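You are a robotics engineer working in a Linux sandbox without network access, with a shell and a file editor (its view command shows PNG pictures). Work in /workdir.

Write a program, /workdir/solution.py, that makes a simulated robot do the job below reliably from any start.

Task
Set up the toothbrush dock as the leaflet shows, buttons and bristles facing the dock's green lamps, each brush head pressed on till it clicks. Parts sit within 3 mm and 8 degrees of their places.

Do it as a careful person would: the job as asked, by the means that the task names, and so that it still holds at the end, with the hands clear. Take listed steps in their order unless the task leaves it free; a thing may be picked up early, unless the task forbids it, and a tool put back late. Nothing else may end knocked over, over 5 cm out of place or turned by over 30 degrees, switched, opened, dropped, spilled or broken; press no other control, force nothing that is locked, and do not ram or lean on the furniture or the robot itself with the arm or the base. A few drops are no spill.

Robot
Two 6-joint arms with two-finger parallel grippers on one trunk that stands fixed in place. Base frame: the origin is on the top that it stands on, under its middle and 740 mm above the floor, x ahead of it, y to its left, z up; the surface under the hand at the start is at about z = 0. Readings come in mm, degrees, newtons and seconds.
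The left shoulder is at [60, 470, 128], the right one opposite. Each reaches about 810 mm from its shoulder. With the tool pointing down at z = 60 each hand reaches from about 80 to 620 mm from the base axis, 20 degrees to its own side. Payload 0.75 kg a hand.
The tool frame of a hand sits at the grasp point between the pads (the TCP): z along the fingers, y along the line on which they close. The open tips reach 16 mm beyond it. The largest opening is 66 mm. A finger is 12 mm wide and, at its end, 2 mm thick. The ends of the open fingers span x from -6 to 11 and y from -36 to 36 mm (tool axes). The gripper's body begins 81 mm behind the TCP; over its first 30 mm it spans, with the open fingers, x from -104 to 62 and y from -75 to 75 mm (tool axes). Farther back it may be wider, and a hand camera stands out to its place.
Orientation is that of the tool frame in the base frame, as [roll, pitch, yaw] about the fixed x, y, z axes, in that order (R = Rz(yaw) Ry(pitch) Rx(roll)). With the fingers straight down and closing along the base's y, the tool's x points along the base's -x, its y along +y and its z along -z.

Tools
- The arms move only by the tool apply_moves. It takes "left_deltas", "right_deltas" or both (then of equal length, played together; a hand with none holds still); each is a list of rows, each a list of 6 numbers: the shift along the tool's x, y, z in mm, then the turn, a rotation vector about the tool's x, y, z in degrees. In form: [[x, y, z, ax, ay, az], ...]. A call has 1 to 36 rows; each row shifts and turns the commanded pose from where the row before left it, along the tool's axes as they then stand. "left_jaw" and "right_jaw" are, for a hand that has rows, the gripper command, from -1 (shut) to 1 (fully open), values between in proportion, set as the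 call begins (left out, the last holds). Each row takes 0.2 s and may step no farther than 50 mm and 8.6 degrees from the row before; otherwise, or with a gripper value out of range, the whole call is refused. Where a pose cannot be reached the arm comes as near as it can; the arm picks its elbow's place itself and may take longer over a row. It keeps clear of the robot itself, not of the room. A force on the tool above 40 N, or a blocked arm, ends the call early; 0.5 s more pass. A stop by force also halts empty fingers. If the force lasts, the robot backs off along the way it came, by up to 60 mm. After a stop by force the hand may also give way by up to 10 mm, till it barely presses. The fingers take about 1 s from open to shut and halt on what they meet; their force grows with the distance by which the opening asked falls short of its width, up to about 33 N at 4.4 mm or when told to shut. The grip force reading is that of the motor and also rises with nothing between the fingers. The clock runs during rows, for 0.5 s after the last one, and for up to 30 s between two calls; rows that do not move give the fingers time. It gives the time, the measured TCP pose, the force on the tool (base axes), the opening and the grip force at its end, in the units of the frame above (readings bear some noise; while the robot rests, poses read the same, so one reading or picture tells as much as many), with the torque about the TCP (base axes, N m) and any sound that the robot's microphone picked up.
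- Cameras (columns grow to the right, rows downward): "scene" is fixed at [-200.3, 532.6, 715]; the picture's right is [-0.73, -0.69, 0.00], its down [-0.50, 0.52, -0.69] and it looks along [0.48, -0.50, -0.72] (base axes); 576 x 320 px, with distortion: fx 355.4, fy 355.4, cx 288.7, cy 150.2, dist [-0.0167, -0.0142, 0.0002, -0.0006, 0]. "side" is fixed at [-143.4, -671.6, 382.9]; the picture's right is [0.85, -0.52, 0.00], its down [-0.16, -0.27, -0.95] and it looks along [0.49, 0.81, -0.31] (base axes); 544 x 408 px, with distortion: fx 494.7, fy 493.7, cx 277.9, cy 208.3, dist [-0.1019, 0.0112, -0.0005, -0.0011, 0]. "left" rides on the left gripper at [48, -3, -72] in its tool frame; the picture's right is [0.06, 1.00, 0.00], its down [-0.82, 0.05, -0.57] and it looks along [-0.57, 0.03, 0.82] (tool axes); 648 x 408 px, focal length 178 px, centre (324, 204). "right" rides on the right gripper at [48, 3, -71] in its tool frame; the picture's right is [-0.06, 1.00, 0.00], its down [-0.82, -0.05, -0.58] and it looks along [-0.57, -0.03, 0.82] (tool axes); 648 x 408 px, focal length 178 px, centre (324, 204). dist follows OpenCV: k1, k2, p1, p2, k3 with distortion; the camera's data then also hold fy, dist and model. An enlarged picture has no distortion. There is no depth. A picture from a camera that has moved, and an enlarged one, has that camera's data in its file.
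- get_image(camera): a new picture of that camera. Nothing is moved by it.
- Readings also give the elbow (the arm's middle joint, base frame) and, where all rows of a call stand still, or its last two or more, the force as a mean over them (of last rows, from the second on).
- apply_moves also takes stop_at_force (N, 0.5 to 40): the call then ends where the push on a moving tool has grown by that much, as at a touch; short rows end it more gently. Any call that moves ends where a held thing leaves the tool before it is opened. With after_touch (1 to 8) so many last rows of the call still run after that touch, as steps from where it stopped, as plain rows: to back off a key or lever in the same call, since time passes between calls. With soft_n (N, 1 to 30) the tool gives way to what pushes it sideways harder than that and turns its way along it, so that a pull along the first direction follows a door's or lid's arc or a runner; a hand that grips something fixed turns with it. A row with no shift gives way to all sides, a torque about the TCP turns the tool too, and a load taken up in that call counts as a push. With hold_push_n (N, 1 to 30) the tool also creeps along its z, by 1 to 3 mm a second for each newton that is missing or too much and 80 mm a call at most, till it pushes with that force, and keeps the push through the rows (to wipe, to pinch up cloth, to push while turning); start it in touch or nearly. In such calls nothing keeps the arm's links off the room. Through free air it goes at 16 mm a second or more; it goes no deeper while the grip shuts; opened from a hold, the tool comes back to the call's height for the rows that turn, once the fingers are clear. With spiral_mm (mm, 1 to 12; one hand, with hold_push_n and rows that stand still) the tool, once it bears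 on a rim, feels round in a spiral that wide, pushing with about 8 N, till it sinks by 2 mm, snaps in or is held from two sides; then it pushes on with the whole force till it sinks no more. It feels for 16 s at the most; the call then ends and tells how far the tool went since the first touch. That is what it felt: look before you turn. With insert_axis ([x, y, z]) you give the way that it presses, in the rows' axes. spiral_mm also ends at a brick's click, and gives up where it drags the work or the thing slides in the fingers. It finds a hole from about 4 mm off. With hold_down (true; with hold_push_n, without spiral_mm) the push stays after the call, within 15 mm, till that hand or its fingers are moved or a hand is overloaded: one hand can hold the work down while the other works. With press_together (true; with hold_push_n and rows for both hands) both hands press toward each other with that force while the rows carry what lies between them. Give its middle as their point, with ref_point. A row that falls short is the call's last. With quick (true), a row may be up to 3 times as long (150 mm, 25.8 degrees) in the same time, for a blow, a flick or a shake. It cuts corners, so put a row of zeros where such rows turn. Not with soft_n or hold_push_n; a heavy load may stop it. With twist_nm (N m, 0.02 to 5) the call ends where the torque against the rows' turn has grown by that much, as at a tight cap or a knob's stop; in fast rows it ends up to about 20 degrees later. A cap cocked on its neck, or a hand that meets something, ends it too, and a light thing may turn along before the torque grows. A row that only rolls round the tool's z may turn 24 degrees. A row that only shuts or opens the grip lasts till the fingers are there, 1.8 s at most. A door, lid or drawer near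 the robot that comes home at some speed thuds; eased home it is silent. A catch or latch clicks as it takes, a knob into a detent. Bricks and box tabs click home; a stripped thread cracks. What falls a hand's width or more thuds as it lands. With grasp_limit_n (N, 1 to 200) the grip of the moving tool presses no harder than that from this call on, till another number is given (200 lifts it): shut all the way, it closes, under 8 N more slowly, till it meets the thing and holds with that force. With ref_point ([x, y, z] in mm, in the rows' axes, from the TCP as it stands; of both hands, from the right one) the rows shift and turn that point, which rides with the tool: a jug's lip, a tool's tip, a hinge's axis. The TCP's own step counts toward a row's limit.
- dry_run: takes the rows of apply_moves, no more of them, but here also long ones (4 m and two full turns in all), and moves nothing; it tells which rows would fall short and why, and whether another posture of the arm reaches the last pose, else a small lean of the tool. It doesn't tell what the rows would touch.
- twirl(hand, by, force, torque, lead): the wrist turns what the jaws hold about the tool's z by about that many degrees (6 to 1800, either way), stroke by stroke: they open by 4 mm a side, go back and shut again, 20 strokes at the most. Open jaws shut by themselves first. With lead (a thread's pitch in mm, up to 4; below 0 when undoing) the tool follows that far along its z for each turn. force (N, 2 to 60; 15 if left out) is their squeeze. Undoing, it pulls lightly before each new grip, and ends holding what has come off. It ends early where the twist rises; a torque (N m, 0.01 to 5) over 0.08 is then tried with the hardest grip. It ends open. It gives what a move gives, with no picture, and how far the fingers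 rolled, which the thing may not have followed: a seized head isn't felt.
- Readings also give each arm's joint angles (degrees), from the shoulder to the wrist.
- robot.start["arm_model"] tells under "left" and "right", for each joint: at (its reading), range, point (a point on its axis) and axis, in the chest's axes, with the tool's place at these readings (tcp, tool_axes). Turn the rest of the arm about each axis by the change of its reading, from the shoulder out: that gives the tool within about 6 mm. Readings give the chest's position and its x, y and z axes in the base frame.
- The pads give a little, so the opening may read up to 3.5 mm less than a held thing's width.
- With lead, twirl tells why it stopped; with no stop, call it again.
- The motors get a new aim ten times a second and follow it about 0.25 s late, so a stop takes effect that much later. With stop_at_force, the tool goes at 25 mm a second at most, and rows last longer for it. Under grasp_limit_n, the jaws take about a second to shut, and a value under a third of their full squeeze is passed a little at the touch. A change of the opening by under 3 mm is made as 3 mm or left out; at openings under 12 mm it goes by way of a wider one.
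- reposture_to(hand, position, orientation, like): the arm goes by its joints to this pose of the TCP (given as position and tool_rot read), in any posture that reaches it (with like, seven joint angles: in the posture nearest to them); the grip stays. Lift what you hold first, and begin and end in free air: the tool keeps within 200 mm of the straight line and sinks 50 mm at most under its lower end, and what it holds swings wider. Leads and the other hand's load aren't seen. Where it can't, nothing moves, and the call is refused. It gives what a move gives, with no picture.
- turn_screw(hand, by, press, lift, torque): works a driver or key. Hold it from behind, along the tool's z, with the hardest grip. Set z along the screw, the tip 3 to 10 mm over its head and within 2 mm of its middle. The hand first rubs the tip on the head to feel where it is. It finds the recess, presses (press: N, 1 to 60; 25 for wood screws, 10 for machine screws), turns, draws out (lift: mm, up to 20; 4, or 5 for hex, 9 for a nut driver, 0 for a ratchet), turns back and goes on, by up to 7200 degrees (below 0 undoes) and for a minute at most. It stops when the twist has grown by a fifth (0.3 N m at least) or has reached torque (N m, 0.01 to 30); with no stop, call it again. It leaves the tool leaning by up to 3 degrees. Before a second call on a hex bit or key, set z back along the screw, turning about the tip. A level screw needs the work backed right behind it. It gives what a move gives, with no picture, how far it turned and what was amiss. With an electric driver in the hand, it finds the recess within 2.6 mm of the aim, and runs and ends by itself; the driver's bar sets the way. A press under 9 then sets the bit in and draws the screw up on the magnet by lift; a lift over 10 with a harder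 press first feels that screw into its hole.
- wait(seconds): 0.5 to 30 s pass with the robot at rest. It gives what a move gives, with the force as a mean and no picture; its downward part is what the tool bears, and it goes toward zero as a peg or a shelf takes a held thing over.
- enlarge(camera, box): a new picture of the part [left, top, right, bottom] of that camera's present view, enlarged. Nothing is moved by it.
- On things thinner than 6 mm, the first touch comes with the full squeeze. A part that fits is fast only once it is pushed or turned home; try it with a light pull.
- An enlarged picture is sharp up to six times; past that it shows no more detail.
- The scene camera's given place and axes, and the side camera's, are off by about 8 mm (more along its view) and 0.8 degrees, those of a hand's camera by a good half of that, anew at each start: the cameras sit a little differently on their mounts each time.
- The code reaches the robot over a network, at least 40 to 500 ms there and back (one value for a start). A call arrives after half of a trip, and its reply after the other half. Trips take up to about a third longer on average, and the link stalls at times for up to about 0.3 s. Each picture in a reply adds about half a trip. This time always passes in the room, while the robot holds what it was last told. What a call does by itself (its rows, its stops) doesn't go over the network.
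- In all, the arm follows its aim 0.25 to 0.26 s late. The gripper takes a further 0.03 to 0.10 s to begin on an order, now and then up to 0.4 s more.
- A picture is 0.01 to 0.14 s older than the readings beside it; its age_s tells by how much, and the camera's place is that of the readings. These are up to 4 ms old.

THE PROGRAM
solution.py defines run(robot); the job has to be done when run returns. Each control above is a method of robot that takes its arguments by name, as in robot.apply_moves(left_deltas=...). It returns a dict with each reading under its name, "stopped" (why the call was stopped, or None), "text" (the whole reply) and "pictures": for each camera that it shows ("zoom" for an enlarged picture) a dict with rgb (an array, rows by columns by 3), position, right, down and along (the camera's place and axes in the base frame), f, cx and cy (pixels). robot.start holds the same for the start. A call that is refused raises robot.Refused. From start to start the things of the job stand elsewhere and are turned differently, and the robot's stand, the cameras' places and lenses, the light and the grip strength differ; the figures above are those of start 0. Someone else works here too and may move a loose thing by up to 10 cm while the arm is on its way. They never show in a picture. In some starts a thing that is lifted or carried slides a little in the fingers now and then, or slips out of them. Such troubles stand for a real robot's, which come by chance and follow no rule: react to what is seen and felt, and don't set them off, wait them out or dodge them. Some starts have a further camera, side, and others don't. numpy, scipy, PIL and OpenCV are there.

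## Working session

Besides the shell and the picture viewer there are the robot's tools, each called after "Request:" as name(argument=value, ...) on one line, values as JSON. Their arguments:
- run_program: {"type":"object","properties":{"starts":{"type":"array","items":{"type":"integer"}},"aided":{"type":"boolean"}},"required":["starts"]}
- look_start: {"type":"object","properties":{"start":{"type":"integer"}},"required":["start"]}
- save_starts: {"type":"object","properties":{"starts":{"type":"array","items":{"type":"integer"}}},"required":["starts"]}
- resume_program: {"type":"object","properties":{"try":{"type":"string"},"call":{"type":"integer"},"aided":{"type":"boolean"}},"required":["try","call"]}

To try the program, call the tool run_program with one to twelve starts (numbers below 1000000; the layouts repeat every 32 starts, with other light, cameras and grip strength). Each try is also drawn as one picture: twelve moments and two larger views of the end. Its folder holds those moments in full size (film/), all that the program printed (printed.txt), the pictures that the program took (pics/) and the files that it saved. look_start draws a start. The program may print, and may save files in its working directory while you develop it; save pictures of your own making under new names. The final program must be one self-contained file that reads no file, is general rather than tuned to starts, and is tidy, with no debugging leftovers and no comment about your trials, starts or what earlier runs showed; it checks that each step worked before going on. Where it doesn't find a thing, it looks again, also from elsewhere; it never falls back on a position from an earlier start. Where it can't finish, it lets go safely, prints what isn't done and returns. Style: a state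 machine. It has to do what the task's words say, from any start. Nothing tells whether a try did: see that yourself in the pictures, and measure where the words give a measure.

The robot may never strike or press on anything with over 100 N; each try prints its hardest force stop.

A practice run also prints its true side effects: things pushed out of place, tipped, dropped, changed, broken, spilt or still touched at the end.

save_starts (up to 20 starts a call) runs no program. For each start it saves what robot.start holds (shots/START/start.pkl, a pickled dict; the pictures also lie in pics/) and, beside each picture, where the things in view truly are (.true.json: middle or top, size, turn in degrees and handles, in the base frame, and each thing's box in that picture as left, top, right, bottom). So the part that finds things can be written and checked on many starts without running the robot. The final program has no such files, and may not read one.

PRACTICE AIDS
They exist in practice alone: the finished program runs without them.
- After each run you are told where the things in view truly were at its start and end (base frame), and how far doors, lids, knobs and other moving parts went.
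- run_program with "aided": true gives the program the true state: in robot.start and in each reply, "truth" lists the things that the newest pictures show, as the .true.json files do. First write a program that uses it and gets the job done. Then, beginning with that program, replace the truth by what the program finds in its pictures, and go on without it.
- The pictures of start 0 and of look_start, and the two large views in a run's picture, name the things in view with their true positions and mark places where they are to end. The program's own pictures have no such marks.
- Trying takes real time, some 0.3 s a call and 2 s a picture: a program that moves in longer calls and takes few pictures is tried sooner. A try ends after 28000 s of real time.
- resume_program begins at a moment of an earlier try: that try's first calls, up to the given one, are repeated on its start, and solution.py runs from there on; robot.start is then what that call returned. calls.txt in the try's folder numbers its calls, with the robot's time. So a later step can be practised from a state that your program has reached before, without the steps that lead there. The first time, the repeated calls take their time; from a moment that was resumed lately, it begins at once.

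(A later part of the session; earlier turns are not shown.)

```bash
cd /workdir/dev; wc -l m*.py dev_trace.py; cat m8_job.py
```

```text
     3 m0_dev.py
   183 m1_kin.py
   161 m2_shape.py
   183 m3_edge.py
   197 m4_parts.py
   224 m5_arm.py
   307 m6_space.py
   325 m7_eyes.py
   623 m8_job.py
    15 mont.py
    67 dev_trace.py
  2288 total
from m7_eyes import *  # BUILD-DROP
from contextlib import suppress  # BUILD-TOP
from enum import Enum  # BUILD-TOP
# ---------------------------------------------------------------- the job, as a state machine

State = Enum("State", "RAISE_HANDS SURVEY CHOOSE PICK CARRY SET_DOWN ALIGN INSERT PRESS TURN RELEASE CHECK RECOVER PUT_ASIDE VERIFY LET_GO PARK DONE")

# places to look at the table from, for the left hand: x, y, z, heading, tilt; a list for each attempt
LOOKOUTS = (((290, 230, 320, 180, 0), (225, 270, 305, 180, 26), (330, 240, 320, 180, -14)),
            ((200, 160, 290, 150, 16), (330, 400, 320, 90, -15), (330, 140, 310, -150, -15)),
            ((180, 330, 310, -120, 10), (260, 110, 300, 100, 0), (350, 330, 320, 180, -12)))
PARKING = (250, 470, 300, 180, 0)
ENTRY = {"tray": POST_TOP - DOCK_TOP, "handle": POST_TOP - DOCK_TOP - TRAY_FLOOR, "ring": COLLAR_TOP - SHOULDER_TOP, "head": SHAFT_TOP - COLLAR_TOP}
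AIM_WITHIN = {"tray": 0.6, "handle": 0.8, "ring": 0.9, "head": 0.6}
CARRY_RISE = 60.0
SEATED_WITHIN = {"tray": (5.0, 2.5), "handle": (6.0, 4.0), "ring": (4.0, 8.0), "head": (8.0, 8.0)}   # height and lean; a part that is caught stands well above
SHAFT_GRIP = 21.0   # height over its seat from which a head may grip the shaft
MOST_FORCE = 32.0
HANDLE_TOP = box_corners((36, 36, 70), (0, 0, 140))
MOST_FAILURES, MOST_MISHAPS = 8, 30


class Lost(Exception):
    """A thing isn't where it was last seen."""


class Step:
    """A part and its seat on the thing beneath it."""

    def __init__(self, part, base, offset, needs):
        self.part, self.base, self.offset, self.needs = part, base, pose(offset), needs
        self.focus = HANDLE_TOP if base.kind == "handle" else None
        self.seated, self.done, self.clicked = False, False, False
        self.twist = 0.0   # by which a seated handle and its head are turned off the lamps
        self.failures, self.full_presses, self.barred = 0, 0, []

    @property
    def seat(self):
        return self.base.T @ self.offset

    @property
    def ready(self):
        return self.base.T is not None and all(need.done for need in self.needs)

    @property
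    def on_base(self):
        off = (inv(self.seat) @ self.part.T)[:3, 3] if self.base.T is not None else np.full(3, np.inf)
        return np.linalg.norm(off[:2]) < 8 and -14 < off[2] < ENTRY[self.part.kind] + 4

    def judge(self):
        """Decides from the poses of part and base, as one camera has just seen them, whether the step is done."""
        part, base, off = self.part, self.base, inv(self.seat) @ self.part.T
        height, lean = SEATED_WITHIN[part.kind]
        self.clicked = self.clicked and self.on_base
        pressed = part.kind != "head" or self.clicked or self.full_presses > 1 and off[2, 3] < 2.5
        self.done = self.seated = self.on_base and off[2, 3] < height and lean_of(off) < lean and pressed
        part.rests_on = base if self.on_base else None
        part.level = base.level + self.offset[2, 3] if self.seated and base.level is not None else None
        base.riders.pop(part, None)
        if self.seated:
            part.put(self.seat @ upright(0, 0, 0, yaw_of(off)))
        if self.seated and base.kind == "handle":
            base.riders[part] = inv(base.T) @ part.T
        if self.seated and part.kind == "handle":
            turns = [yaw_of(off @ offset) for piece, offset in part.pieces if piece.kind != "ring"]
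            self.twist = (min(turns) + max(turns)) / 2
            self.done = np.abs(turns).max() < min(3.5 + self.failures, 7.0) or abs(self.twist) < 2
        trace("judge", self.part.name, six(off), self.done, self.twist)  # DEV


class Job:
    def __init__(self, robot):
        self.robot = robot
        self.arms = [Arm(robot, side) for side in ("left", "right")]
        self.dock, self.leaflet, tray = make_dock(), make_leaflet(), make_tray()
        block, board = make_holders()
        layers = [[Step(tray, self.dock, (0, POST_Y, DOCK_TOP), [])], [], [], []]
        for number, k in enumerate((1, 0, 2)):
            handle, ring, head = make_handle(BRUSHES[k][0]), make_ring(BRUSHES[k][1]), make_head(number + 1)
            handle.holder, head.holder = block, board
            layers[1].append(Step(handle, self.dock, ((k - 1) * POST_PITCH, POST_Y, DOCK_TOP + TRAY_FLOOR), layers[0]))
            layers[2].append(Step(ring, handle, (0, 0, SHOULDER_TOP), layers[1][-1:]))
            layers[3].append(Step(head, handle, (0, 0, COLLAR_TOP), layers[2][-1:]))
        self.steps = sum(layers, [])
        self.things = [make_pole(), self.dock, self.leaflet, board, block] + [step.part for step in self.steps]
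        self.eyes = Eyes(robot, self.arms, self.things)
        self.step, self.plan, self.goal_turn = None, None, EYE
        self.searching, self.parked = True, set()
        self.mishaps = self.searches = self.reviews = self.carries = 0

    def run(self, state=State.RAISE_HANDS):
        while state is not State.DONE:
            trace_state(self, state)  # DEV
            try:
                state = getattr(self, state.name.lower())()
            except Lost as lost:
                trace("LOST", lost.args[0].name)  # DEV
                self.forget(lost.args[0])
                state = self.after_mishap(state)
            except Exception as trouble:
                trace_trouble(trouble)  # DEV
                state = self.after_mishap(state)
        left = [step.part.name for step in self.steps if not step.done]
        print("Not in place: " + ", ".join(left) if left else "The dock is set up.")

    def after_mishap(self, state):
        self.mishaps += 1
        if self.step:
            self.step.failures += 1
        if state in (State.LET_GO, State.PARK):
            return State.PARK if state is State.LET_GO else State.DONE
        return State.RECOVER if self.mishaps < MOST_MISHAPS else State.LET_GO

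    # ------------------------------------------------------------ moving about

    def other(self, arm):
        return self.arms[1 - self.arms.index(arm)]

    def placed(self, but=None):
        """The things with their poses; one that is lost still counts as being where it was."""
        poses = [(thing, thing.was if thing.T is None else thing.T) for thing in self.things if thing is not but and not thing.rides]
        return [(thing, T) for thing, T in poses if T is not None]

    def space(self, arm):
        """The arm's room; while things are being sought, it keeps above all that they might fill."""
        placed, floor = self.placed(but=arm.load), 0.0
        if self.searching and not arm.load:
            floor = max([thing.top + 25 for thing in self.things if thing.T is None and thing is not self.leaflet], default=0.0)
            if self.leaflet.T is None:
                placed += [(self.leaflet, upright(520, y, 0, -90)) for y in (-200, 200)]
        return Space(arm, self.other(arm), placed, floor)

    def lookout(self, arm, place):
        x, y, z, heading, tilt = place
        side = np.sign(SHOULDER[arm.side][1])
        return arm.joints_for(pose((x, side * y, z), tool_down(side * heading, tilt)))

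    def go(self, arm, q, opening=None):
        """Travels to these joint angles, with the other arm parked."""
        if joint_room(q) < -0.4:
            raise Interrupted("the place is out of reach")
        self.make_room(arm)
        self.travel(arm, q, opening)

    def make_room(self, arm):
        other = self.other(arm)
        if other not in self.parked:
            self.travel(other, self.lookout(other, PARKING))
            self.parked.add(other)

    def travel(self, arm, q, opening=None):
        route = self.space(arm).route(arm.goal, q, max(arm.opening, opening or 0), load_balls(arm))
        if route is None:
            raise Interrupted("there is no free way")
        self.parked.discard(arm)
        arm.travel(route, 24.0 if arm.load else 36.0, opening=opening)

    @staticmethod
    def rise(arm, height, pace=15.0):
        """Goes straight up, as far as the arm reaches."""
        path = arm.joints_for(shifted(arm.tool_at(arm.goal), np.outer(np.linspace(0, height, 2 + int(abs(height) / pace))[1:], UP)))
        path = path[np.cumprod(joint_room(path) > min(joint_room(arm.goal), 0) - 0.3) > 0]
        if height > 1 and len(path):
            arm.travel(path, 1.1 * pace)

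    # ------------------------------------------------------------ finding things

    def cargo(self, thing):
        """All that stands on a thing."""
        return [piece for other in self.things if other.rests_on is thing for piece in [other] + self.cargo(other)]

    def forget(self, thing):
        """Marks a thing as not found, with all that it stood on or under, since they may have moved together."""
        while thing.rests_on:
            thing = thing.rests_on
        lost = [piece for piece in [thing] + self.cargo(thing) if piece.T is not None]
        for piece in lost:
            piece.was, piece.T = piece.T, None
            piece.mark = piece.last_view = piece.level = None
            if not any(rider.kind == "head" for rider in piece.riders):
                piece.riders = {}
        for step in self.steps:
            if step.part in lost and not step.part.rides:
                step.done = step.seated = False

    def look_around(self, attempt):
        views = []
        for arm in self.arms:
            for place in LOOKOUTS[attempt] if not arm.load else ():
                q = self.lookout(arm, place)
                if joint_room(q) > 0 and self.space(arm).gaps(q[None], FULL_OPENING).min() > 8:
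                    self.go(arm, q, FULL_OPENING)
                    views.append(self.eyes.picture(arm))
        return views

    def evidence(self, thing, views):
        for pic in views:
            pic.camera = pic.arm.camera_at(pic.q)
        cargo = self.cargo(thing) + [other for other in self.things if other.holder is thing and other.T is None]
        return Evidence(views, thing, [other for other in self.eyes.known(but=thing) if other is not thing.holder], cargo)

    def visit(self, arm, thing, T, facing=None, unlike=()):
        """Takes the arm's camera to where it sees a thing well; False if there is no such place."""
        self.make_room(arm)
        for q in self.eyes.viewpoints(self.space(arm), thing, T, facing, unlike)[:4]:
            with suppress(Interrupted):
                self.travel(arm, q)
                return True
        return False

    def arms_near(self, T):
        """The arms with empty hands, the nearer first."""
        return sorted((arm for arm in self.arms if not arm.load), key=lambda arm: np.linalg.norm(T[:3, 3] - SHOULDER[arm.side]))

    def inspect(self, thing, T, arms):
        """Looks closely at where a thing is guessed to be; if its outline fits, it is found, and the arm is returned."""
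        standing, sightings, misses, postures = lean_of(T) < 40, [], 0, {arm: [] for arm in arms}
        cov = loose_spread(T, 9, 4) if thing.kind == "leaflet" else loose_spread(T, 4, 4, *((0.5, 0.4) if standing else (2, 3)))
        front = -T[:3, 1] if thing.rests_on or T[:2, 1] @ T[:2, 3] > 0 else T[:3, 1]
        for attempt in range(6):
            arm = arms[attempt // 2 % len(arms)]
            if not self.visit(arm, thing, T, front if thing.kind == "handle" and standing else None, postures[arm]):
                continue
            postures[arm].append(arm.q)
            fit, pic, faced = self.eyes.identify(arm, thing, T, cov)
            if fit:
                sightings.append((faced, fit, pic))
                T, front = fit.T, -fit.T[:3, 1] if faced else spin(2, 120.0) @ front
            misses += fit is None
            if fit and (faced > 0.75 or not standing) or misses == (3 if thing.rests_on else 2):
                break
        if not sightings:
            return None
        faced, fit, pic = max(sightings, key=lambda sighting: sighting[0] + 0.5 * sighting[1].share)
        thing.put(fit.T)
        thing.faced, thing.last_view = faced > 0.2, (pic.arm, pic.q)
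        if thing.kind in ("dock", "holder"):
            thing.mark, thing.level = self.eyes.calibration.add(pic.arm, pic.q, fit), 0.0
            self.update_marks()
        return pic.arm

    def update_marks(self):
        for thing in self.things:
            if thing.mark is not None:
                thing.T = self.eyes.calibration.marks[thing.mark]

    def calibrate(self, arm):
        """Views the dock from new postures till the arm's errors are known; False if the dock is no longer there."""
        postures, misses = [seen[1] for seen in self.eyes.calibration.sightings if seen[0] is arm], 0
        while misses < 3 and sum(seen[0] is arm for seen in self.eyes.calibration.sightings) < 4:
            fit = None
            if self.visit(arm, self.dock, self.dock.T, unlike=postures):
                postures.append(arm.q)
                fit, pic, _ = self.eyes.identify(arm, self.dock, self.dock.T, loose_spread(self.dock.T, 0.5, 0.2), self.dock.mark)
            if fit and abs(wrap(yaw_of(fit.T) - yaw_of(self.dock.T))) < 25:
                self.eyes.calibration.add(arm, pic.q, fit, self.dock.mark)
                self.update_marks()
            else:
                misses += 1
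        return misses < 3

    def find_dock_first(self, views):
        """Finds the dock before the arms are calibrated, when each picture has to stand by itself."""
        found = [(score, T, pic.arm) for pic in views for score, T in guesses(self.evidence(self.dock, [pic]))]
        for score, T, arm in sorted(found, key=lambda guess: -guess[0])[:5]:
            if self.inspect(self.dock, T, [arm]):
                if not (self.calibrate(arm) and self.calibrate(self.other(arm))):
                    self.forget(self.dock)
                return

    def is_free(self, thing, T):
        """Whether a thing can be here without cutting into another."""
        others = [(other, other.T) for other in self.eyes.known(but=thing) if other is not thing.holder and other.holder is not thing]
        return Space(self.arms[0], None, others).room_for(carry(T, thing.inner)[None], 0.0)[0] > 1

    def candidates(self, thing, views):
        """Poses at which to look for a thing: where it stood, on what carried it; in its holder; wherever its colour shows."""
        support, holder = thing.rests_on, thing.holder
        if thing.was is not None:
            yield support.T @ inv(support.was) @ thing.was if support and support.T is not None else thing.was
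        thing.rests_on, thing.faced, evidence = None, False, self.evidence(thing, views)
        if holder and holder.T is not None:
            yield from (T for score, T in evidence.best(holder.T @ np.array(holder.slots)) if self.is_free(thing, T))
        trace("guesses", thing.name, [(round(score, 2), six(T).round()) for score, T in guesses(evidence)])  # DEV
< truncated lines 298-320 >
...s, and tells whether it has slid much."""
        before = arm.in_hand
        if not self.eyes.measure_load(arm):
            raise Interrupted("the part doesn't show in the fingers")
        return np.abs(six(inv(before) @ arm.in_hand)).max() > 4

    def judge(self, step, arm):
        """Judges a step whose part this arm has just measured."""
        self.eyes.measure(arm, step.base, loose_spread(step.base.T, 1.0, 0.7), step.focus)
        step.judge()

    def review(self, step):
        """Judges a step anew from a good view of its part, and of the head that the part may carry."""
        part, postures = step.part, []
        for arm in 2 * self.arms_near(part.T):
            if self.visit(arm, part, part.T, -part.T[:3, 1] if part.kind == "handle" else None, postures):
                postures.append(arm.q)
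                if self.eyes.measure(arm, part, loose_spread(part.T, 1.5, 2.5)):
                    for other in self.steps:
                        head = other.part
                        if head.kind == "head" and head in part.riders and self.eyes.measure(arm, head, loose_spread(head.T, 1.0, 3.0)):
                            other.judge()
                    return self.judge(step, arm)
        if postures:
            raise Lost(part)

    # ------------------------------------------------------------ states

    def raise_hands(self):
        for arm in self.arms:
            self.rise(arm, 310 - arm.tool[2, 3], 25.0)
        for arm in self.arms:
            arm.travel([self.lookout(arm, PARKING)], 36.0)
            self.parked.add(arm)
        for arm in self.arms:
            for place in LOOKOUTS[0]:
                self.go(arm, self.lookout(arm, place), FULL_OPENING)
                self.eyes.picture(arm)
                pics = []
                for opening in (FULL_OPENING, 24.0):
                    arm.set_opening(opening)
                    pics.append(self.eyes.picture(arm, carry(arm.tool, box_corners((14, opening + 24, 26), (3, 0, 4))), 12.0))
                if self.eyes.find_fingers(arm, pics):
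                    break
        return State.SURVEY

    def survey(self):
        self.searching = True
        for attempt in range(len(LOOKOUTS)):
            views = self.look_around(attempt)
            if len(self.eyes.calibration.sightings) < 8:
                self.find_dock_first(views)
                if self.dock.T is None:
                    continue
            for thing in self.things:
                if thing.T is None:
                    self.find(thing, views)
            if len(self.eyes.known()) == len(self.things):
                break
        self.searching = False
        trace_survey(self)  # DEV
        return self.going_on()

    def going_on(self):
        """The state from which to go on after an interruption."""
        if not any(arm.load for arm in self.arms):
            return State.CHOOSE
        if self.step.failures >= MOST_FAILURES + 3:
            return State.LET_GO
        return State.CARRY if self.step.ready and self.carries < 3 and self.step.failures < MOST_FAILURES else State.PUT_ASIDE

    def planner(self):
        part = self.step.part
        return Planner(self.arms, self.placed(but=part), part, self.step.seat if self.step.ready else None)

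    def choose(self):
        """Takes the next step that is open and can be done, and plans the part's next move."""
        for self.step in self.steps:
            step = self.step
            if not step.done and step.failures < MOST_FAILURES and step.part.T is not None and step.ready:
                self.plan = self.planner().best(step.barred)
                if self.plan:
                    trace_plan(self)  # DEV
                    return State.PICK
                step.failures = MOST_FAILURES
        self.step = self.plan = None
        self.searches += 1
        return State.SURVEY if len(self.eyes.known()) < len(self.things) and self.searches < 3 else State.VERIFY

    def pick(self):
        part, plan, arm = self.step.part, self.plan, self.plan.arm
        self.step.barred.append((arm, plan.tool))
        self.go(arm, arm.joints_for(shifted(part.T @ plan.tool, RISE_OVER[part.kind] * UP)), plan.opening)
        self.remeasure(arm, part, loose_spread(part.T, 2.5, 3, 0.5, 0.6))
        if not np.isfinite(hand_cost(Space(arm, None, self.placed()), (part.T @ plan.tool)[None], np.array([plan.opening]), 20.0)[0]):
            raise Interrupted("the grasp no longer fits")
        arm.slide(shifted(part.T @ plan.tool, 10 * UP))
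        arm.correct(0.6)
        for _ in range(3):
            arm.settle(part.T @ plan.tool, 0.9)
            self.remeasure(arm, part, loose_spread(part.T, 1.0, 1.5, 0.5, 0.4))
            off = six(inv(part.T @ plan.tool) @ arm.tool)
            trace("grasp off", off)  # DEV
            if np.abs(off[:3] / (1.5, 1.0, 2.0)).max() < 1:
                break
        if self.step.on_base:
            self.eyes.measure(arm, self.step.base, loose_spread(self.step.base.T, 1.0, 0.7), self.step.focus)
        arm.set_opening(0.0)
        trace("grip", arm.opening, plan.width)  # DEV
        if not max(plan.width - 5, 0.3) < arm.opening < plan.width + 2.5:
            raise Interrupted("the fingers did not close on the part")
        in_hand = inv(arm.tool) @ part.T
        in_hand[1, 3] -= carry(in_hand, carry(plan.tool, PAD))[1]
        arm.load, arm.in_hand, arm.held_width = part, in_hand, arm.opening
        part.rests_on = part.mark = part.level = None
        self.goal_turn, self.carries = EYE, 0
        if self.step.on_base and (part.kind == "head" or self.step.seated and abs(self.step.twist) < 25):
            plan.spot = None
            return State.PRESS if part.kind == "head" else State.TURN
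        self.step.seated = False
        self.rise(arm, CARRY_RISE, 10.0)
        self.see_load(arm)
        self.step.barred.pop()
        part.holder = None
        return State.CARRY

    def goal(self):
        """Where the part in the hand is to go."""
        return (self.step.seat if self.plan.spot is None else self.plan.spot) @ self.goal_turn

    def aim(self, height):
        """The tool's pose with the part so high over its goal."""
        return self.goal() @ pose(height * UP) @ inv(self.plan.arm.in_hand)

    def height(self):
        """How high the part is over its goal."""
        return (inv(self.goal()) @ self.step.part.T)[2, 3]

    def stuck_on(self):
        """Whether the part in the hand is a head so far down its shaft that it would lift the handle."""
        step = self.step
        return step.part.kind == "head" and self.plan.spot is None and step.base.T is not None and self.height() < SHAFT_GRIP

    def carry(self):
        arm, part = self.plan.arm, self.step.part
        self.goal_turn, turns = EYE, likenesses_of(part)
        self.carries += 1
        tools = self.goal() @ turns @ inv(arm.in_hand)
        space = Space(arm, None, self.placed(but=part) + [(part, self.goal())])
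        cost = hand_cost(space, tools, np.full(len(tools), self.plan.opening), CARRY_RISE)
        cost += np.linalg.norm((arm.joints_for(tools) - arm.goal) * JOINT_COST, axis=1) / 150
        if not np.isfinite(cost).any():
            self.carries += 3
            raise Interrupted("the part can't be placed as it is held")
        self.goal_turn = turns[cost.argmin()]
        self.go(arm, arm.joints_for(self.aim(CARRY_RISE)))
        return State.ALIGN if self.plan.spot is None else State.SET_DOWN

    def put_aside(self):
        """Finds a spot on the table for a part that can't go to its seat as it is held."""
        self.step.barred.append((self.plan.arm, self.plan.tool))
        self.plan.spot = self.planner().spot_for(self.plan.arm, self.plan.opening)
        return State.LET_GO if self.plan.spot is None else State.CARRY

    def set_down(self):
        arm = self.plan.arm
        self.eyes.measure_load(arm)
        arm.slide(self.aim(16.0))
        arm.correct(0.6)
        arm.settle(self.aim(6.0), 1.0)
        for depth in (-3.0, -6.0, -9.0):
            arm.slide(self.aim(depth), pace=5.0)
            trace("set down", depth, self.height(), arm.force)  # DEV
            if self.height() > depth + 2.0:
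                return State.RELEASE
        raise Interrupted("the part did not meet the table")

    def see_base(self, arm):
        self.remeasure(arm, self.step.base, loose_spread(self.step.base.T, 1.0, 0.7, 0.5, 0.4), self.step.focus)

    def peek(self, arm):
        """Moves aside as far as it takes for the camera to see the base past the part in the hand."""
        asides = np.vstack([[0, 0, 0], around(25, [0], 8), around(50, [0], 8)]) @ self.goal()[:3, :3].T
        postures = arm.joints_for(shifted(self.aim(CARRY_RISE), asides))
        free = joint_room(postures) > 0.5
        free[free] = self.space(arm).gaps(postures[free], arm.opening, load_balls(arm)).min(1) > 10
        shown = [self.eyes.shows(arm, q, self.step.base, self.step.focus) if ok else 0 for q, ok in zip(postures, free)]
        best = np.argmax(np.minimum(shown, 120) - 0.7 * np.linalg.norm(asides, axis=1))
        trace("peek", shown, best)  # DEV
        if best:
            arm.travel([postures[best]], 15.0)

    def align(self):
        arm, step = self.plan.arm, self.step
        height, within = ENTRY[step.part.kind] + 4.0, AIM_WITHIN[step.part.kind]
        self.peek(arm)
        if self.see_load(arm) and self.carries < 3:
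            return State.CARRY
        self.see_base(arm)
        arm.slide(self.aim(CARRY_RISE), self.aim(height + 10))
        arm.correct(0.6)
        for attempt in range(4):
            arm.settle(self.aim(height), within, arm.in_hand[:3, 3])
            if self.see_load(arm) and self.carries < 3:
                return State.CARRY
            if self.eyes.shows(arm, arm.q, step.base, step.focus) > 90:
                self.see_base(arm)
            off = six(inv(self.goal() @ pose(height * UP)) @ step.part.T)
            trace("align", attempt, off)  # DEV
            if np.linalg.norm(off[:2]) < within + 0.15 * attempt and abs(off[2]) < 3 and np.abs(off[3:]).max() < 1 + 0.3 * attempt:
                break
        return State.INSERT

    def insert(self):
        arm, part = self.plan.arm, self.step.part
        for height in (ENTRY[part.kind] - 6.5, -2.5):
            arm.slide(self.aim(height), pace=4.0)
            trace("insert", height, self.height(), arm.force, arm.goal - arm.q)  # DEV
            if self.height() > max(height + 3.8, 2.5):
                raise Interrupted("the part does not go on")
            if part.kind == "head":
                return State.PRESS
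        return State.RELEASE

    def press(self):
        """Pushes the head down its shaft, with no more force than keeps it going, till it clicks."""
        arm, seat, force = self.plan.arm, self.goal(), 0.0
        arm.heard_click = False
        while not arm.heard_click and force < MOST_FORCE and carry(inv(seat) @ arm.tool, PAD)[2] > 6.5:
            before = self.height()
            arm.push(self.aim(before - 2.5), -force * seat[:3, 2], seat[:3, 3])
            trace("press", force, six(inv(self.goal()) @ arm.load.T), arm.force, arm.heard_click, carry(inv(seat) @ arm.tool, PAD)[2], arm.opening)  # DEV
            arm.correct(0.5, arm.joints_for(self.aim(self.height())))
            if self.height() > before - 1.5 and not arm.heard_click:
                force += 2.5
                if force in (7.5, 15.0):
                    self.eyes.measure_load(arm)
        self.step.full_presses += force >= MOST_FORCE
        return State.RELEASE

    def turn(self):
        """Twists a handle on its post till the brush faces the lamps."""
        arm = self.plan.arm
        arm.slide(turned_about(arm.tool_at(arm.goal), self.step.part.T[:3, 3], spin(2, -self.step.twist)), pace=5.0)
        return State.RELEASE

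    def release(self):
        arm, step = self.plan.arm, self.step
        arm.relax()
        step.clicked |= arm.heard_click and self.stuck_on()
        off = inv(self.goal()) @ step.part.T
        step.part.put(self.goal() @ upright(0, 0, 0.0 if step.clicked else max(off[2, 3], 0), yaw_of(off)))
        step.part.rests_on, step.part.level = (step.base, None) if self.plan.spot is None else (None, 0.0)
        step.part.last_view, arm.load, arm.heard_click = (arm, arm.q), None, False
        arm.set_opening(self.plan.opening)
        self.rise(arm, RISE_OVER[step.part.kind], 12.0)
        return State.CHECK

    def check(self):
        arm, step = self.plan.arm, self.step
        self.remeasure(arm, step.part, loose_spread(step.part.T, 1.5, 3.0, 1.5, 1.2))
        if step.part.kind == "handle" and not step.part.faced:
            arm = self.inspect(step.part, step.part.T, self.arms_near(step.part.T)) or arm
        if self.plan.spot is None:
            self.judge(step, arm)
            step.failures += not step.done
        return State.CHOOSE

    def recover(self):
        """Gets the hands clear after a mishap, and goes on from what is left."""
        for arm in self.arms:
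            if arm in self.parked:
                continue
            if arm.dropped:
                part, arm.load = arm.load, None
                self.forget(part)
                for piece in [part] + self.cargo(part):
                    piece.was = None
            if arm.load and self.stuck_on() and self.step.on_base:
                return State.RELEASE
            if not arm.load and self.plan and arm is self.plan.arm and arm.opening < self.plan.opening - 3:
                arm.set_opening(self.plan.opening)
            self.rise(arm, min(CARRY_RISE if arm.load else 90.0, 310 - arm.tool[2, 3]), 12.0)
        return State.SURVEY if len(self.eyes.known()) < len(self.things) else self.going_on()

    def verify(self):
        """Looks the finished dock over, and opens again any step that no longer holds."""
        self.reviews += 1
        done = [step for step in self.steps if step.done]
        if not done or self.reviews > 3:
            return State.PARK
        for step in done:
            if step.base is self.dock:
                self.review(step)
        return State.PARK if all(step.done for step in done) else State.CHOOSE

    def let_go(self):
        """Lowers a part that can't be put anywhere else till it touches, and opens the fingers."""
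        for arm in self.arms:
            if arm.load:
                part, arm.load = arm.load, None
                try:
                    arm.slide(shifted(arm.tool, -part.T[2, 3] * UP), pace=8.0, stop_at_force=8)
                except Interrupted:
                    arm.resync()
                arm.set_opening(self.plan.opening)
                self.rise(arm, 90.0)
        return State.PARK

    def park(self):
        for arm in self.arms:
            self.make_room(arm)
        return State.DONE


def run(robot):
    Job(robot).run()
```

```bash
cd /workdir/dev; sed -n 296,322p m8_job.py; cat m7_eyes.py
```

```text
                for step in self.steps:
                    if step.part is thing and step.on_base:
                        self.judge(step, arm)
                return

    def remeasure(self, arm, thing, cov, focus=None):
        """Checks that a thing is where it was, and takes its place as this camera now sees it."""
        if not (self.eyes.measure(arm, thing, cov, focus) or self.eyes.measure(arm, thing, cov + loose_spread(thing.T, 6, 6))):
            raise Lost(thing)

    def see_load(self, arm):
        """Measures how the part sits in the fingers, and tells whether it has slid much."""
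        before = arm.in_hand
        if not self.eyes.measure_load(arm):
            raise Interrupted("the part doesn't show in the fingers")
        return np.abs(six(inv(before) @ arm.in_hand)).max() > 4

    def judge(self, step, arm):
        """Judges a step whose part this arm has just measured."""
        self.eyes.measure(arm, step.base, loose_spread(step.base.T, 1.0, 0.7), step.focus)
        step.judge()

    def review(self, step):
        """Judges a step anew from a good view of its part, and of the head that the part may carry."""
        part, postures = step.part, []
        for arm in 2 * self.arms_near(part.T):
            if self.visit(arm, part, part.T, -part.T[:3, 1] if part.kind == "handle" else None, postures):
from m6_space import *  # BUILD-DROP
# ---------------------------------------------------------------- finding and measuring things

TABLE_COLOUR = np.array([82.4, 63.2, 50.7])   # as it looks where white is neutral
TABLE_AREA = ((-210, 660), (-500, 620))
CLEAR_ROWS = 150                              # the fingers hide what lies below this row of a hand's picture
PANEL = np.array([(x, -14.6, z) for x in (-3.5, 3.5) for z in (56, 66, 76, 86, 109)], float)
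FLANKS = np.array([(x, -10.5, z) for x in (-9.5, 9.5) for z in (56, 66, 76, 86, 100)], float)
LAMPS = np.array([(k * POST_PITCH + x, -31, DOCK_TOP) for k in (-1, 0, 1) for x in (-4, 0, 4)], float)
LEAST_SHARE = {"dock": 0.6, "tray": 0.55, "holder": 0.45, "leaflet": 0.3, "handle": 0.5, "ring": 0.6, "head": 0.66}


def table_gain(pic):
    """The gain that gives the table its usual colour, or None if too little of it shows."""
    x, y = mesh(np.arange(-60, 560, 8), np.arange(-420, 460, 8))
    uv = pic.project(np.column_stack([x, y, 0 * x]))
    uv = uv[pic.holds(uv)].astype(int)
    r, g, b = pic.raw[uv[:, 1], uv[:, 0]].T
    brown = (r > 1.12 * g) & (r > 1.3 * b) & (r > 30)
    return TABLE_COLOUR / np.median([r[brown], g[brown], b[brown]], 1) if brown.sum() > 150 else None


def silhouette(pic, corners):
    """The pixels covered by the hull of some points."""
    mask = np.zeros(pic.raw.shape[:2], np.uint8)
    local = carry(inv(pic.camera), corners)
    pairs = (local[:, None] + np.linspace(0, 1, 9)[:, None, None, None] * (local[None] - local[:, None])).reshape(-1, 3)
    ahead = local if local[:, 2].min() > 8 else pairs[pairs[:, 2] > 8]
    if len(ahead) > 2:
        uv = np.clip(pic.centre + pic.f * ahead[:, :2] / ahead[:, 2:], -5000, 5000)
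        cv2.fillConvexPoly(mask, cv2.convexHull(uv.round().astype(np.int32)), 1)
    return mask > 0


def open_view(pic, things, rods):
    """The pixels that show neither the fingers nor one of these things and rods."""
    hulls = [carry(pic.arm.tool_at(pic.q), finger_hull(pic.opening, side)) for side in (-1, 1)]
    hulls += [carry(thing.T, thing.shape.corners) for thing in things]
    hulls += [np.vstack([end + around(r, (-20, 20), 10) for end in (a, b)]) for a, b, r in rods]
    hidden = np.any([silhouette(pic, hull) for hull in hulls], 0)
    return cv2.dilate(hidden.astype(np.uint8), np.ones((3, 3), np.uint8)) == 0


class Evidence:
    """Where in some pictures the colour of a thing shows."""

    def __init__(self, pics, thing, known=(), cargo=()):
        self.thing, self.maps = thing, []
        for pic in pics:
            like = cv2.blur(search_likeness(pic.rgb, thing.stuff), (2, 2))
            seen = open_view(pic, known, pic.robot_rods if thing.stuff in (BLACK, SLATE) else ())
            if any(piece.kind == "tray" for piece in cargo):
                like = np.maximum(like, search_likeness(pic.rgb, SLATE))
            for stuff in {piece.stuff for piece in cargo}:
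                seen &= search_likeness(pic.rgb, stuff) < np.maximum(like, 0.5)
            self.maps.append((pic, np.pad(like * seen, 1), np.pad(seen, 1)))

    def _sample(self, points):
        for pic, like, seen in self.maps:
            u, v = np.moveaxis(np.clip(pic.project(points) + 1.5, 0, pic.size + 1).astype(int), -1, 0)
            yield like[v, u], seen[v, u]

    def scores(self, poses):
        """Each picture's vote on each pose: up to 0.6 where colour fills the thing and ends with it, 0 where nothing shows."""
        inner = [(like - 0.4 * seen).mean(-1) for like, seen in self._sample(carry(poses, self.thing.inner))]
        outer = [like.mean(-1) for like, _ in self._sample(carry(poses, self.thing.outer))]
        return np.array(inner) - 0.6 * np.array(outer)

    def best(self, poses, count=3, apart=35.0):
        """The likeliest of these poses, well apart from each other, with their scores."""
        found = []
        if len(poses):
            scores = np.concatenate([self.scores(poses[k:k + 4000]).sum(0) for k in range(0, len(poses), 4000)])
            middles = carry(poses, self.thing.middle[None])[:, 0]
            while len(found) < count and scores.max() > 0.08:
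                k = scores.argmax()
                found.append((float(scores[k]), poses[k]))
                scores[np.linalg.norm(middles - middles[k], axis=1) < apart] = -1
        return found

    def spread_over(self, rest, area, step, yaws):
        """Poses all over an area, in one way of resting, where the thing's colour shows at all."""
        x, y = mesh(np.arange(*area[0], step), np.arange(*area[1], step))
        middle = carry(rest, self.thing.inner).mean(0)
        nearby = np.column_stack([x, y, 0 * x + middle[2]])[:, None] + around(0.3 * self.thing.size[1], [0], 4)
        shows = np.max([like.mean(-1) for like, _ in self._sample(nearby)], 0)
        rows = np.argsort(-shows)[:min((shows > 0.3).sum(), 60000 // len(yaws))]
        turns = pose(R=spin(2, np.asarray(yaws, float))) @ shifted(rest, middle * (-1, -1, 0))
        return shifted(turns[None], np.column_stack([x, y, 0 * x])[rows, None]).reshape(-1, 4, 4)


def search_likeness(rgb, stuff):
    """Likeness in a picture whose brightness is known from the table."""
    top = rgb.max(-1)
    brightness = {WHITE: ramp(top, 105, 140), WOOD: ramp(top, 90, 115), SLATE: ramp(top, 45, 65) * ramp(top, 175, 145), BLACK: ramp(top, 80, 55)}
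    return (likeness(rgb, stuff) * brightness.get(stuff, 1.0)).astype(np.float32)


def guesses(evidence, area=TABLE_AREA):
    """The likeliest poses of a thing that stands on the table or has fallen over."""
    thing, all_round = evidence.thing, np.arange(0, 360, 10)
    if thing.kind == "leaflet":
        x, y, yaw = mesh(np.arange(400, 760, 12), np.arange(-400, 500, 12), np.arange(-126, -52, 4))
        return evidence.best(pose(np.column_stack([x, y, 0 * x]), spin(2, yaw)), apart=70)
    if thing.kind == "ring":
        return evidence.best(evidence.spread_over(EYE, area, 3, [0]))
    if thing.kind not in ("handle", "head"):
        return evidence.best(evidence.spread_over(EYE, area, 7, np.arange(0, 180, 6)))
    lying = pose((0, 0, thing.size[0] / 2), spin(0, -90.0))
    return evidence.best(np.concatenate([evidence.spread_over(EYE, area, 4, [0]), evidence.spread_over(lying, area, 6, all_round)]), 4)


def loose_spread(T, across, yaw, up=0.5, lean=0.3):
    """Covariance, in a thing's axes, of a doubt that is given along and about the table's axes, at the thing's origin."""
    return moved_spread(pose(R=T[:3, :3].T), spread_of(across, across, up, lean, lean, yaw))


def levelled(thing, T, cov):
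    """A prior pose and its covariance, with the height and lean put right for a thing that stands on something known."""
    if thing.level is None:
        return T, cov
    free = np.array([1, 1, 0, 0, 0, 1])
    return upright(*T[:2, 3], thing.level, yaw_of(T)), cov * np.outer(free, free) + spread_of(0.5, 0.5, 0.9, 0.6, 0.6, 0)


def spins_of(thing):
    """Turns about its axis from which to begin the fit of a thing that may have spun."""
    return pose(R=spin(2, np.array([0.0, -14, 14, -30, 30, -50, 50] if thing.kind == "head" else [0.0])))


def better(near, far):
    """The fit near the expected pose, unless the one from a wider search is clearly better."""
    return far if far and (not near or far.merit > near.merit + 0.04) else near


class Eyes:
    def __init__(self, robot, arms, things):
        self.robot, self.things = robot, things
        self.calibration, self.dice = Calibration(arms), np.random.default_rng(0)
        self.lens = {arm.side: Picture(robot.start["pictures"][arm.side]) for arm in arms}
        self.gain = {side: table_gain(lens) for side, lens in self.lens.items()}

    def known(self, but=None):
        return [thing for thing in self.things if thing.T is not None and thing is not but]

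    def picture(self, arm, points=None, pad=6.0):
        """The whole view of a hand's camera, or the part of it that holds these points."""
        if points is None:
            reply = self.robot.get_image(camera=arm.side)
        else:
            lens = self.lens[arm.side]
            lens.camera = arm.camera_at(arm.q)
            uv = np.clip(lens.project(points), 0, lens.size)
            size = lens.size * np.clip(((np.ptp(uv, axis=0) + 2 * pad) / lens.size).max(), 1 / 6, 1)
            corner = np.clip((uv.min(0) + uv.max(0) - size) / 2, 0, lens.size - size)
            reply = self.robot.enlarge(camera=arm.side, box=[float(v) for v in (*corner, *(corner + size))])
        arm.listen(reply)
        pic = Picture(reply["pictures"][arm.side if points is None else "zoom"])
        pic.arm, pic.opening, pic.q = arm, arm.opening, ik(arm.side, pic.given @ inv(CAMERA_MOUNT[arm.side]))
        pic.camera = arm.camera_at(pic.q)
        pic.robot_rods = [rod for other in self.calibration.arms for rod in arm_rods(other)[:3 if other is arm else 5]]
        gain = table_gain(pic) if points is None else None
        self.gain[arm.side] = self.gain[arm.side] if gain is None else gain
        if self.gain[arm.side] is not None:
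            pic.rgb = pic.raw * self.gain[arm.side].astype(np.float32)
        if arm.load:
            arm.load.put(arm.tool_at(pic.q) @ arm.in_hand)
        return pic

    def in_the_way(self, eye, thing, T):
        """The shapes and poses of things that may stand between an eye and this thing."""
        sight, found = carry(T, thing.middle) - eye, []
        placed = [(other, other.T) for other in self.known(but=thing)]
        if thing.T is None and thing.was is not None:
            placed += [(other, T @ inv(thing.was) @ other.was) for other in self.things if other.rests_on is thing and other.T is None]
        for other, place in placed:
            offset = carry(place, other.middle) - eye
            gap = np.linalg.norm(offset - sight * np.clip(offset @ sight / (sight @ sight), 0, 1))
            if gap < (np.linalg.norm(other.size) + np.linalg.norm(thing.size)) / 2 and other not in thing.riders:
                found.append((other.shape, place))
        return found

    def shows(self, arm, q, thing, focus=None):
        """How many points of a thing's outline the camera would see from a posture, past the fingers and their load."""
        lens, tool = self.lens[arm.side], arm.tool_at(q)
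        lens.camera = arm.camera_at(q)
        others = [(shape, T) for shape, T in self.in_the_way(lens.camera[:3, 3], thing, thing.T) if shape is not arm.load.shape]
        uv = sight_lines(lens, thing.whole, thing.T, others + [(arm.load.shape, tool @ arm.in_hand), (finger_cover(arm.opening), tool)])[0]
        box = lens.project(carry(thing.T, thing.shape.corners if focus is None else focus))
        return int(((uv > box.min(0)) & (uv < box.max(0))).all(1).sum())

    def fit(self, pic, thing, T, cov, starts=(EYE,), expected=False):
        """The best fit of a thing's outline from one or more starts, or None; less of it need show just where it is expected."""
        others = self.in_the_way(pic.camera[:3, 3], thing, T) + [(finger_cover(pic.opening), pic.arm.tool_at(pic.q))]
        fit = best_fit([pic], thing.whole, [(T @ start, moved_spread(pose(R=start[:3, :3].T), cov)) for start in starts], others)
        trace_fit([pic], thing, T, cov, others, fit, starts)  # DEV
        near = expected and np.linalg.norm(carry(fit.T, thing.middle) - carry(T, thing.middle)) < 3.0
        return fit if fit.share >= min(LEAST_SHARE[thing.kind], 0.48 if near else 1.0) and fit.count >= 20 else None

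    def measure(self, arm, thing, cov, focus=None):
        """Whether a thing is about where it was last seen; if so, it takes the place at which this camera sees it."""
        pic = self.picture(arm, carry(thing.T, thing.shape.corners if focus is None else focus), 10.0)
        T, cov = levelled(thing, thing.T, cov + self.calibration.doubt(arm, pic.q, thing.T, thing.mark, thing.last_view))
        fit = self.fit(pic, thing, T, cov, expected=True)
        if not fit or fit.share < (0.85 if thing.kind == "head" else 0.65):
            fit = better(fit, self.fit(pic, thing, *levelled(thing, T, 5 * cov), spins_of(thing)))
        if fit:
            thing.put(fit.T)
            thing.mark, thing.last_view = None, (arm, pic.q)
        return fit is not None

    def measure_load(self, arm):
        """Whether the part shows in the fingers; if so, the arm learns how it sits there, since it may have slid."""
        part = arm.load
        pad = pose(carry(inv(arm.in_hand), PAD), inv(arm.in_hand)[:3, :3])
        pic = self.picture(arm, carry(part.T, part.shape.corners), 14.0)
        fit = self.fit(pic, part, part.T, moved_spread(pad, spread_of(1.0, 0.5, 1.0, 0.7, 1.3, 1.3)), expected=True)
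        slides = [pad @ step_of((0, 0, 0, 0, tilt, 0)) @ inv(pad) for tilt in (-13, 13)] + list(spins_of(part))
        fit = better(fit, self.fit(pic, part, part.T, moved_spread(pad, spread_of(4, 1, 4, 2, 6, 5)), slides))
        if fit:
            part.put(fit.T)
            arm.in_hand = inv(arm.tool_at(pic.q)) @ fit.T
        return fit is not None

    def identify(self, arm, thing, T, cov, mark=None):
        """Fits a thing of which only the rough place is known: the fit, the picture, and how surely its front is known (0 to 1)."""
        cov = cov + self.calibration.doubt(arm, arm.q, T, mark)
        reach = 2.5 * np.sqrt(np.linalg.eigvalsh(cov[:3, :3]).max())
        pic = self.picture(arm, carry(T, thing.bounds(reach / 2)))
        places = [T]
        if reach > 10 and thing.kind != "leaflet":
            places.append(self._centred(pic, thing, T, reach))
            cov = cov * min(1.0, (25 / reach) ** 2) + loose_spread(T, 2, 2 * (thing.kind != "ring"), min(reach / 5, 8), min(reach / 25, 1.5))
        turns = pose(R=spin(2, np.arange(0.0, 360, {"head": 60, "handle": 360 if thing.faced else 180, "dock": 180}.get(thing.kind, 360))))
        fit = self.fit(pic, thing, T, cov + spread_of(0, 0, 0, 0, 0, 18 * (thing.kind == "head")), [inv(T) @ place @ turn for place in places for turn in turns])
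        if fit and thing.kind == "handle":
            return self._faced(pic, thing, fit)
        if fit and thing.kind == "dock" and likeness(pic.colours(pic.project(carry(fit.T, LAMPS))), LAMP).mean() < 0.25:
            fit = None
        return fit, pic, 1.0

    def _faced(self, pic, thing, fit):
        """Turns the fit of a handle to where its panel shows, unless the turn that it was known to have explains as much."""
        turn = self._panel_turn(pic, fit.T)
        turned = turn is not None and self.fit(pic, thing, fit.T @ turn, spread_of(1.5, 1.5, 1.0, 0.5, 0.5, 6))
        if not turned or thing.faced and (turned.count < fit.count + 8 or turned.share < fit.share):
            return fit, pic, float(thing.faced)
        return turned, pic, max(-unit(carry(inv(turned.T), pic.camera[:3, 3])[:2])[1], 0.01)

    def _centred(self, pic, thing, T, reach):
        """The pose near T at which the thing's colour best fills its outline."""
        yaws = (-12, -8, -4, 0, 4, 8, 12) if thing.kind != "ring" and (thing.size[0] > 100 or lean_of(T) > 40) else [0]
        x, y, yaw = mesh(*[np.linspace(-reach, reach, 21)] * 2, yaws)
        middle = carry(T, thing.middle)
        poses = shifted(turned_about(T, middle, spin(2, yaw)), np.column_stack([x, y, 0 * x]))
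        scores = Evidence([pic], thing).scores(poses)[0]
        good = scores > scores.max() - 0.02
        return shifted(turned_about(T, middle, spin(2, yaw[good].mean())), (x[good].mean(), y[good].mean(), 0))

    @staticmethod
    def _panel_turn(pic, T):
        """The turn of a handle that puts its white panel where white shows; None if the panel is out of sight."""
        turns = pose(R=spin(2, np.arange(0.0, 360, 4)))
        points = carry(T @ turns, np.vstack([PANEL, FLANKS]))
        facing = -((T @ turns)[:, :3, 1] * unit(pic.camera[:3, 3] - points.mean(1))).sum(1)
        rgb = pic.colours(pic.project(points))
        white = ramp(saturation(rgb), 0.2, 0.1) * ramp(rgb.min(-1), 60, 100)
        score = (white[:, :len(PANEL)].mean(1) - 0.6 * white[:, len(PANEL):].mean(1)) * ramp(facing, 0.1, 0.25)
        score = gaussian_filter1d(score, 2, mode="wrap")
        return turns[score.argmax()] if score.max() > 0.35 else None

    def find_fingers(self, arm, pics):
        """Sets where the camera sits on the hand from pictures of the fingers."""
        place, cov, found = EYE, spread_of(4.5, 3, 4.8, 0.3, 0.3, 0.3), False
        for pic in pics:
            pic.camera = CAMERA_MOUNT[arm.side]
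            fit = fit_pose([pic], finger_shape(pic.opening), place, cov, rounds=6)
            trace("fingers", arm.side, six(fit.T), fit.share)  # DEV
            if fit.share > 0.6:
                place, cov, found = fit.T, np.linalg.inv(np.linalg.inv(cov) + fit.info / 4), True
        arm.eye = inv(place) @ CAMERA_MOUNT[arm.side]
        return found

    def viewpoints(self, space, thing, T, facing=None, unlike=()):
        """Joint angles from which an arm sees the whole thing, the best first; the more they differ from some, the better."""
        arm, lens, dice = space.arm, self.lens[space.arm.side], self.dice
        middle, count = carry(T, thing.middle), 5000
        places = np.column_stack([middle[:2] + dice.normal(size=(count, 2)) * 170, dice.uniform(max(space.floor + 45, 120), 350, count)])
        turns = tool_down(dice.uniform(-180, 180, count), dice.uniform(-28, 32, count)) @ spin(0, dice.uniform(-12, 12, count))
        q = arm.joints_for(pose(places, turns))
        q = q[(joint_room(q) > 5) & (np.abs(places[:, 1]) < 540)]
        cameras = arm.camera_at(q)
        local = carry(inv(cameras), carry(T, thing.inner if thing.kind == "leaflet" else thing.bounds(10)))
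        uv = lens.centre + lens.f * local[..., :2] / np.maximum(local[..., 2:], 1)
        outside = ((uv < (60, 8)) | (uv > (lens.size[0] - 60, CLEAR_ROWS))).any(-1).mean(-1)
        sight = cameras[:, :3, 3] - middle
        slope = unit(sight)[:, 2]
        cost = 12 * outside + np.linalg.norm(sight, axis=1) / 130 + 4 * ramp(slope, 0.75, 0.35) + np.linalg.norm((q - arm.goal) * JOINT_COST, axis=1) / 130
        if facing is not None:
            cost -= 5 * np.minimum(unit(sight) @ facing, 0.5) + 5 * np.minimum(unit(sight[:, :2]) @ facing[:2], 0.9)
        if len(unlike):
            cost -= np.minimum(np.linalg.norm((q[:, None] - np.array(unlike)) * (1, 1, 1, 1.5, 1.5, 0.5), axis=2).min(1) / 25, 4.5)
        rows = np.argsort(cost)
        rows = rows[outside[rows] < (0.55 if thing.kind == "leaflet" else 0.3)][:200]
        if len(rows):
            room = space.gaps(q[rows], arm.opening, load_balls(arm))
            cost[rows] += np.where(room.min(1) > 22, 3 * ramp(room[:, 1:].min(1), 45, 22), np.inf)
            rows = rows[np.argsort(cost[rows])[:min(25, np.isfinite(cost[rows]).sum())]]
        points = carry(T, thing.inner) + 2 * UP
        for row in rows:
            eye = cameras[row, :3, 3]
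            hidden = np.zeros(len(points), bool)
            for shape, place in self.in_the_way(eye, thing, T):
                hidden |= shape.cover.blocks(carry(inv(place), eye), carry(inv(place), points), 0.0)
            cost[row] += 6 * hidden.mean()
        return q[rows[np.argsort(cost[rows])]]


def load_balls(arm):
    """Balls that fill what the hand holds, in the tool's frame."""
    if not arm.load:
        return np.zeros((0, 4))
    return np.vstack([np.column_stack([carry(arm.in_hand @ offset, piece.balls[:, :3]), piece.balls[:, 3]]) for piece, offset in arm.load.pieces])
```

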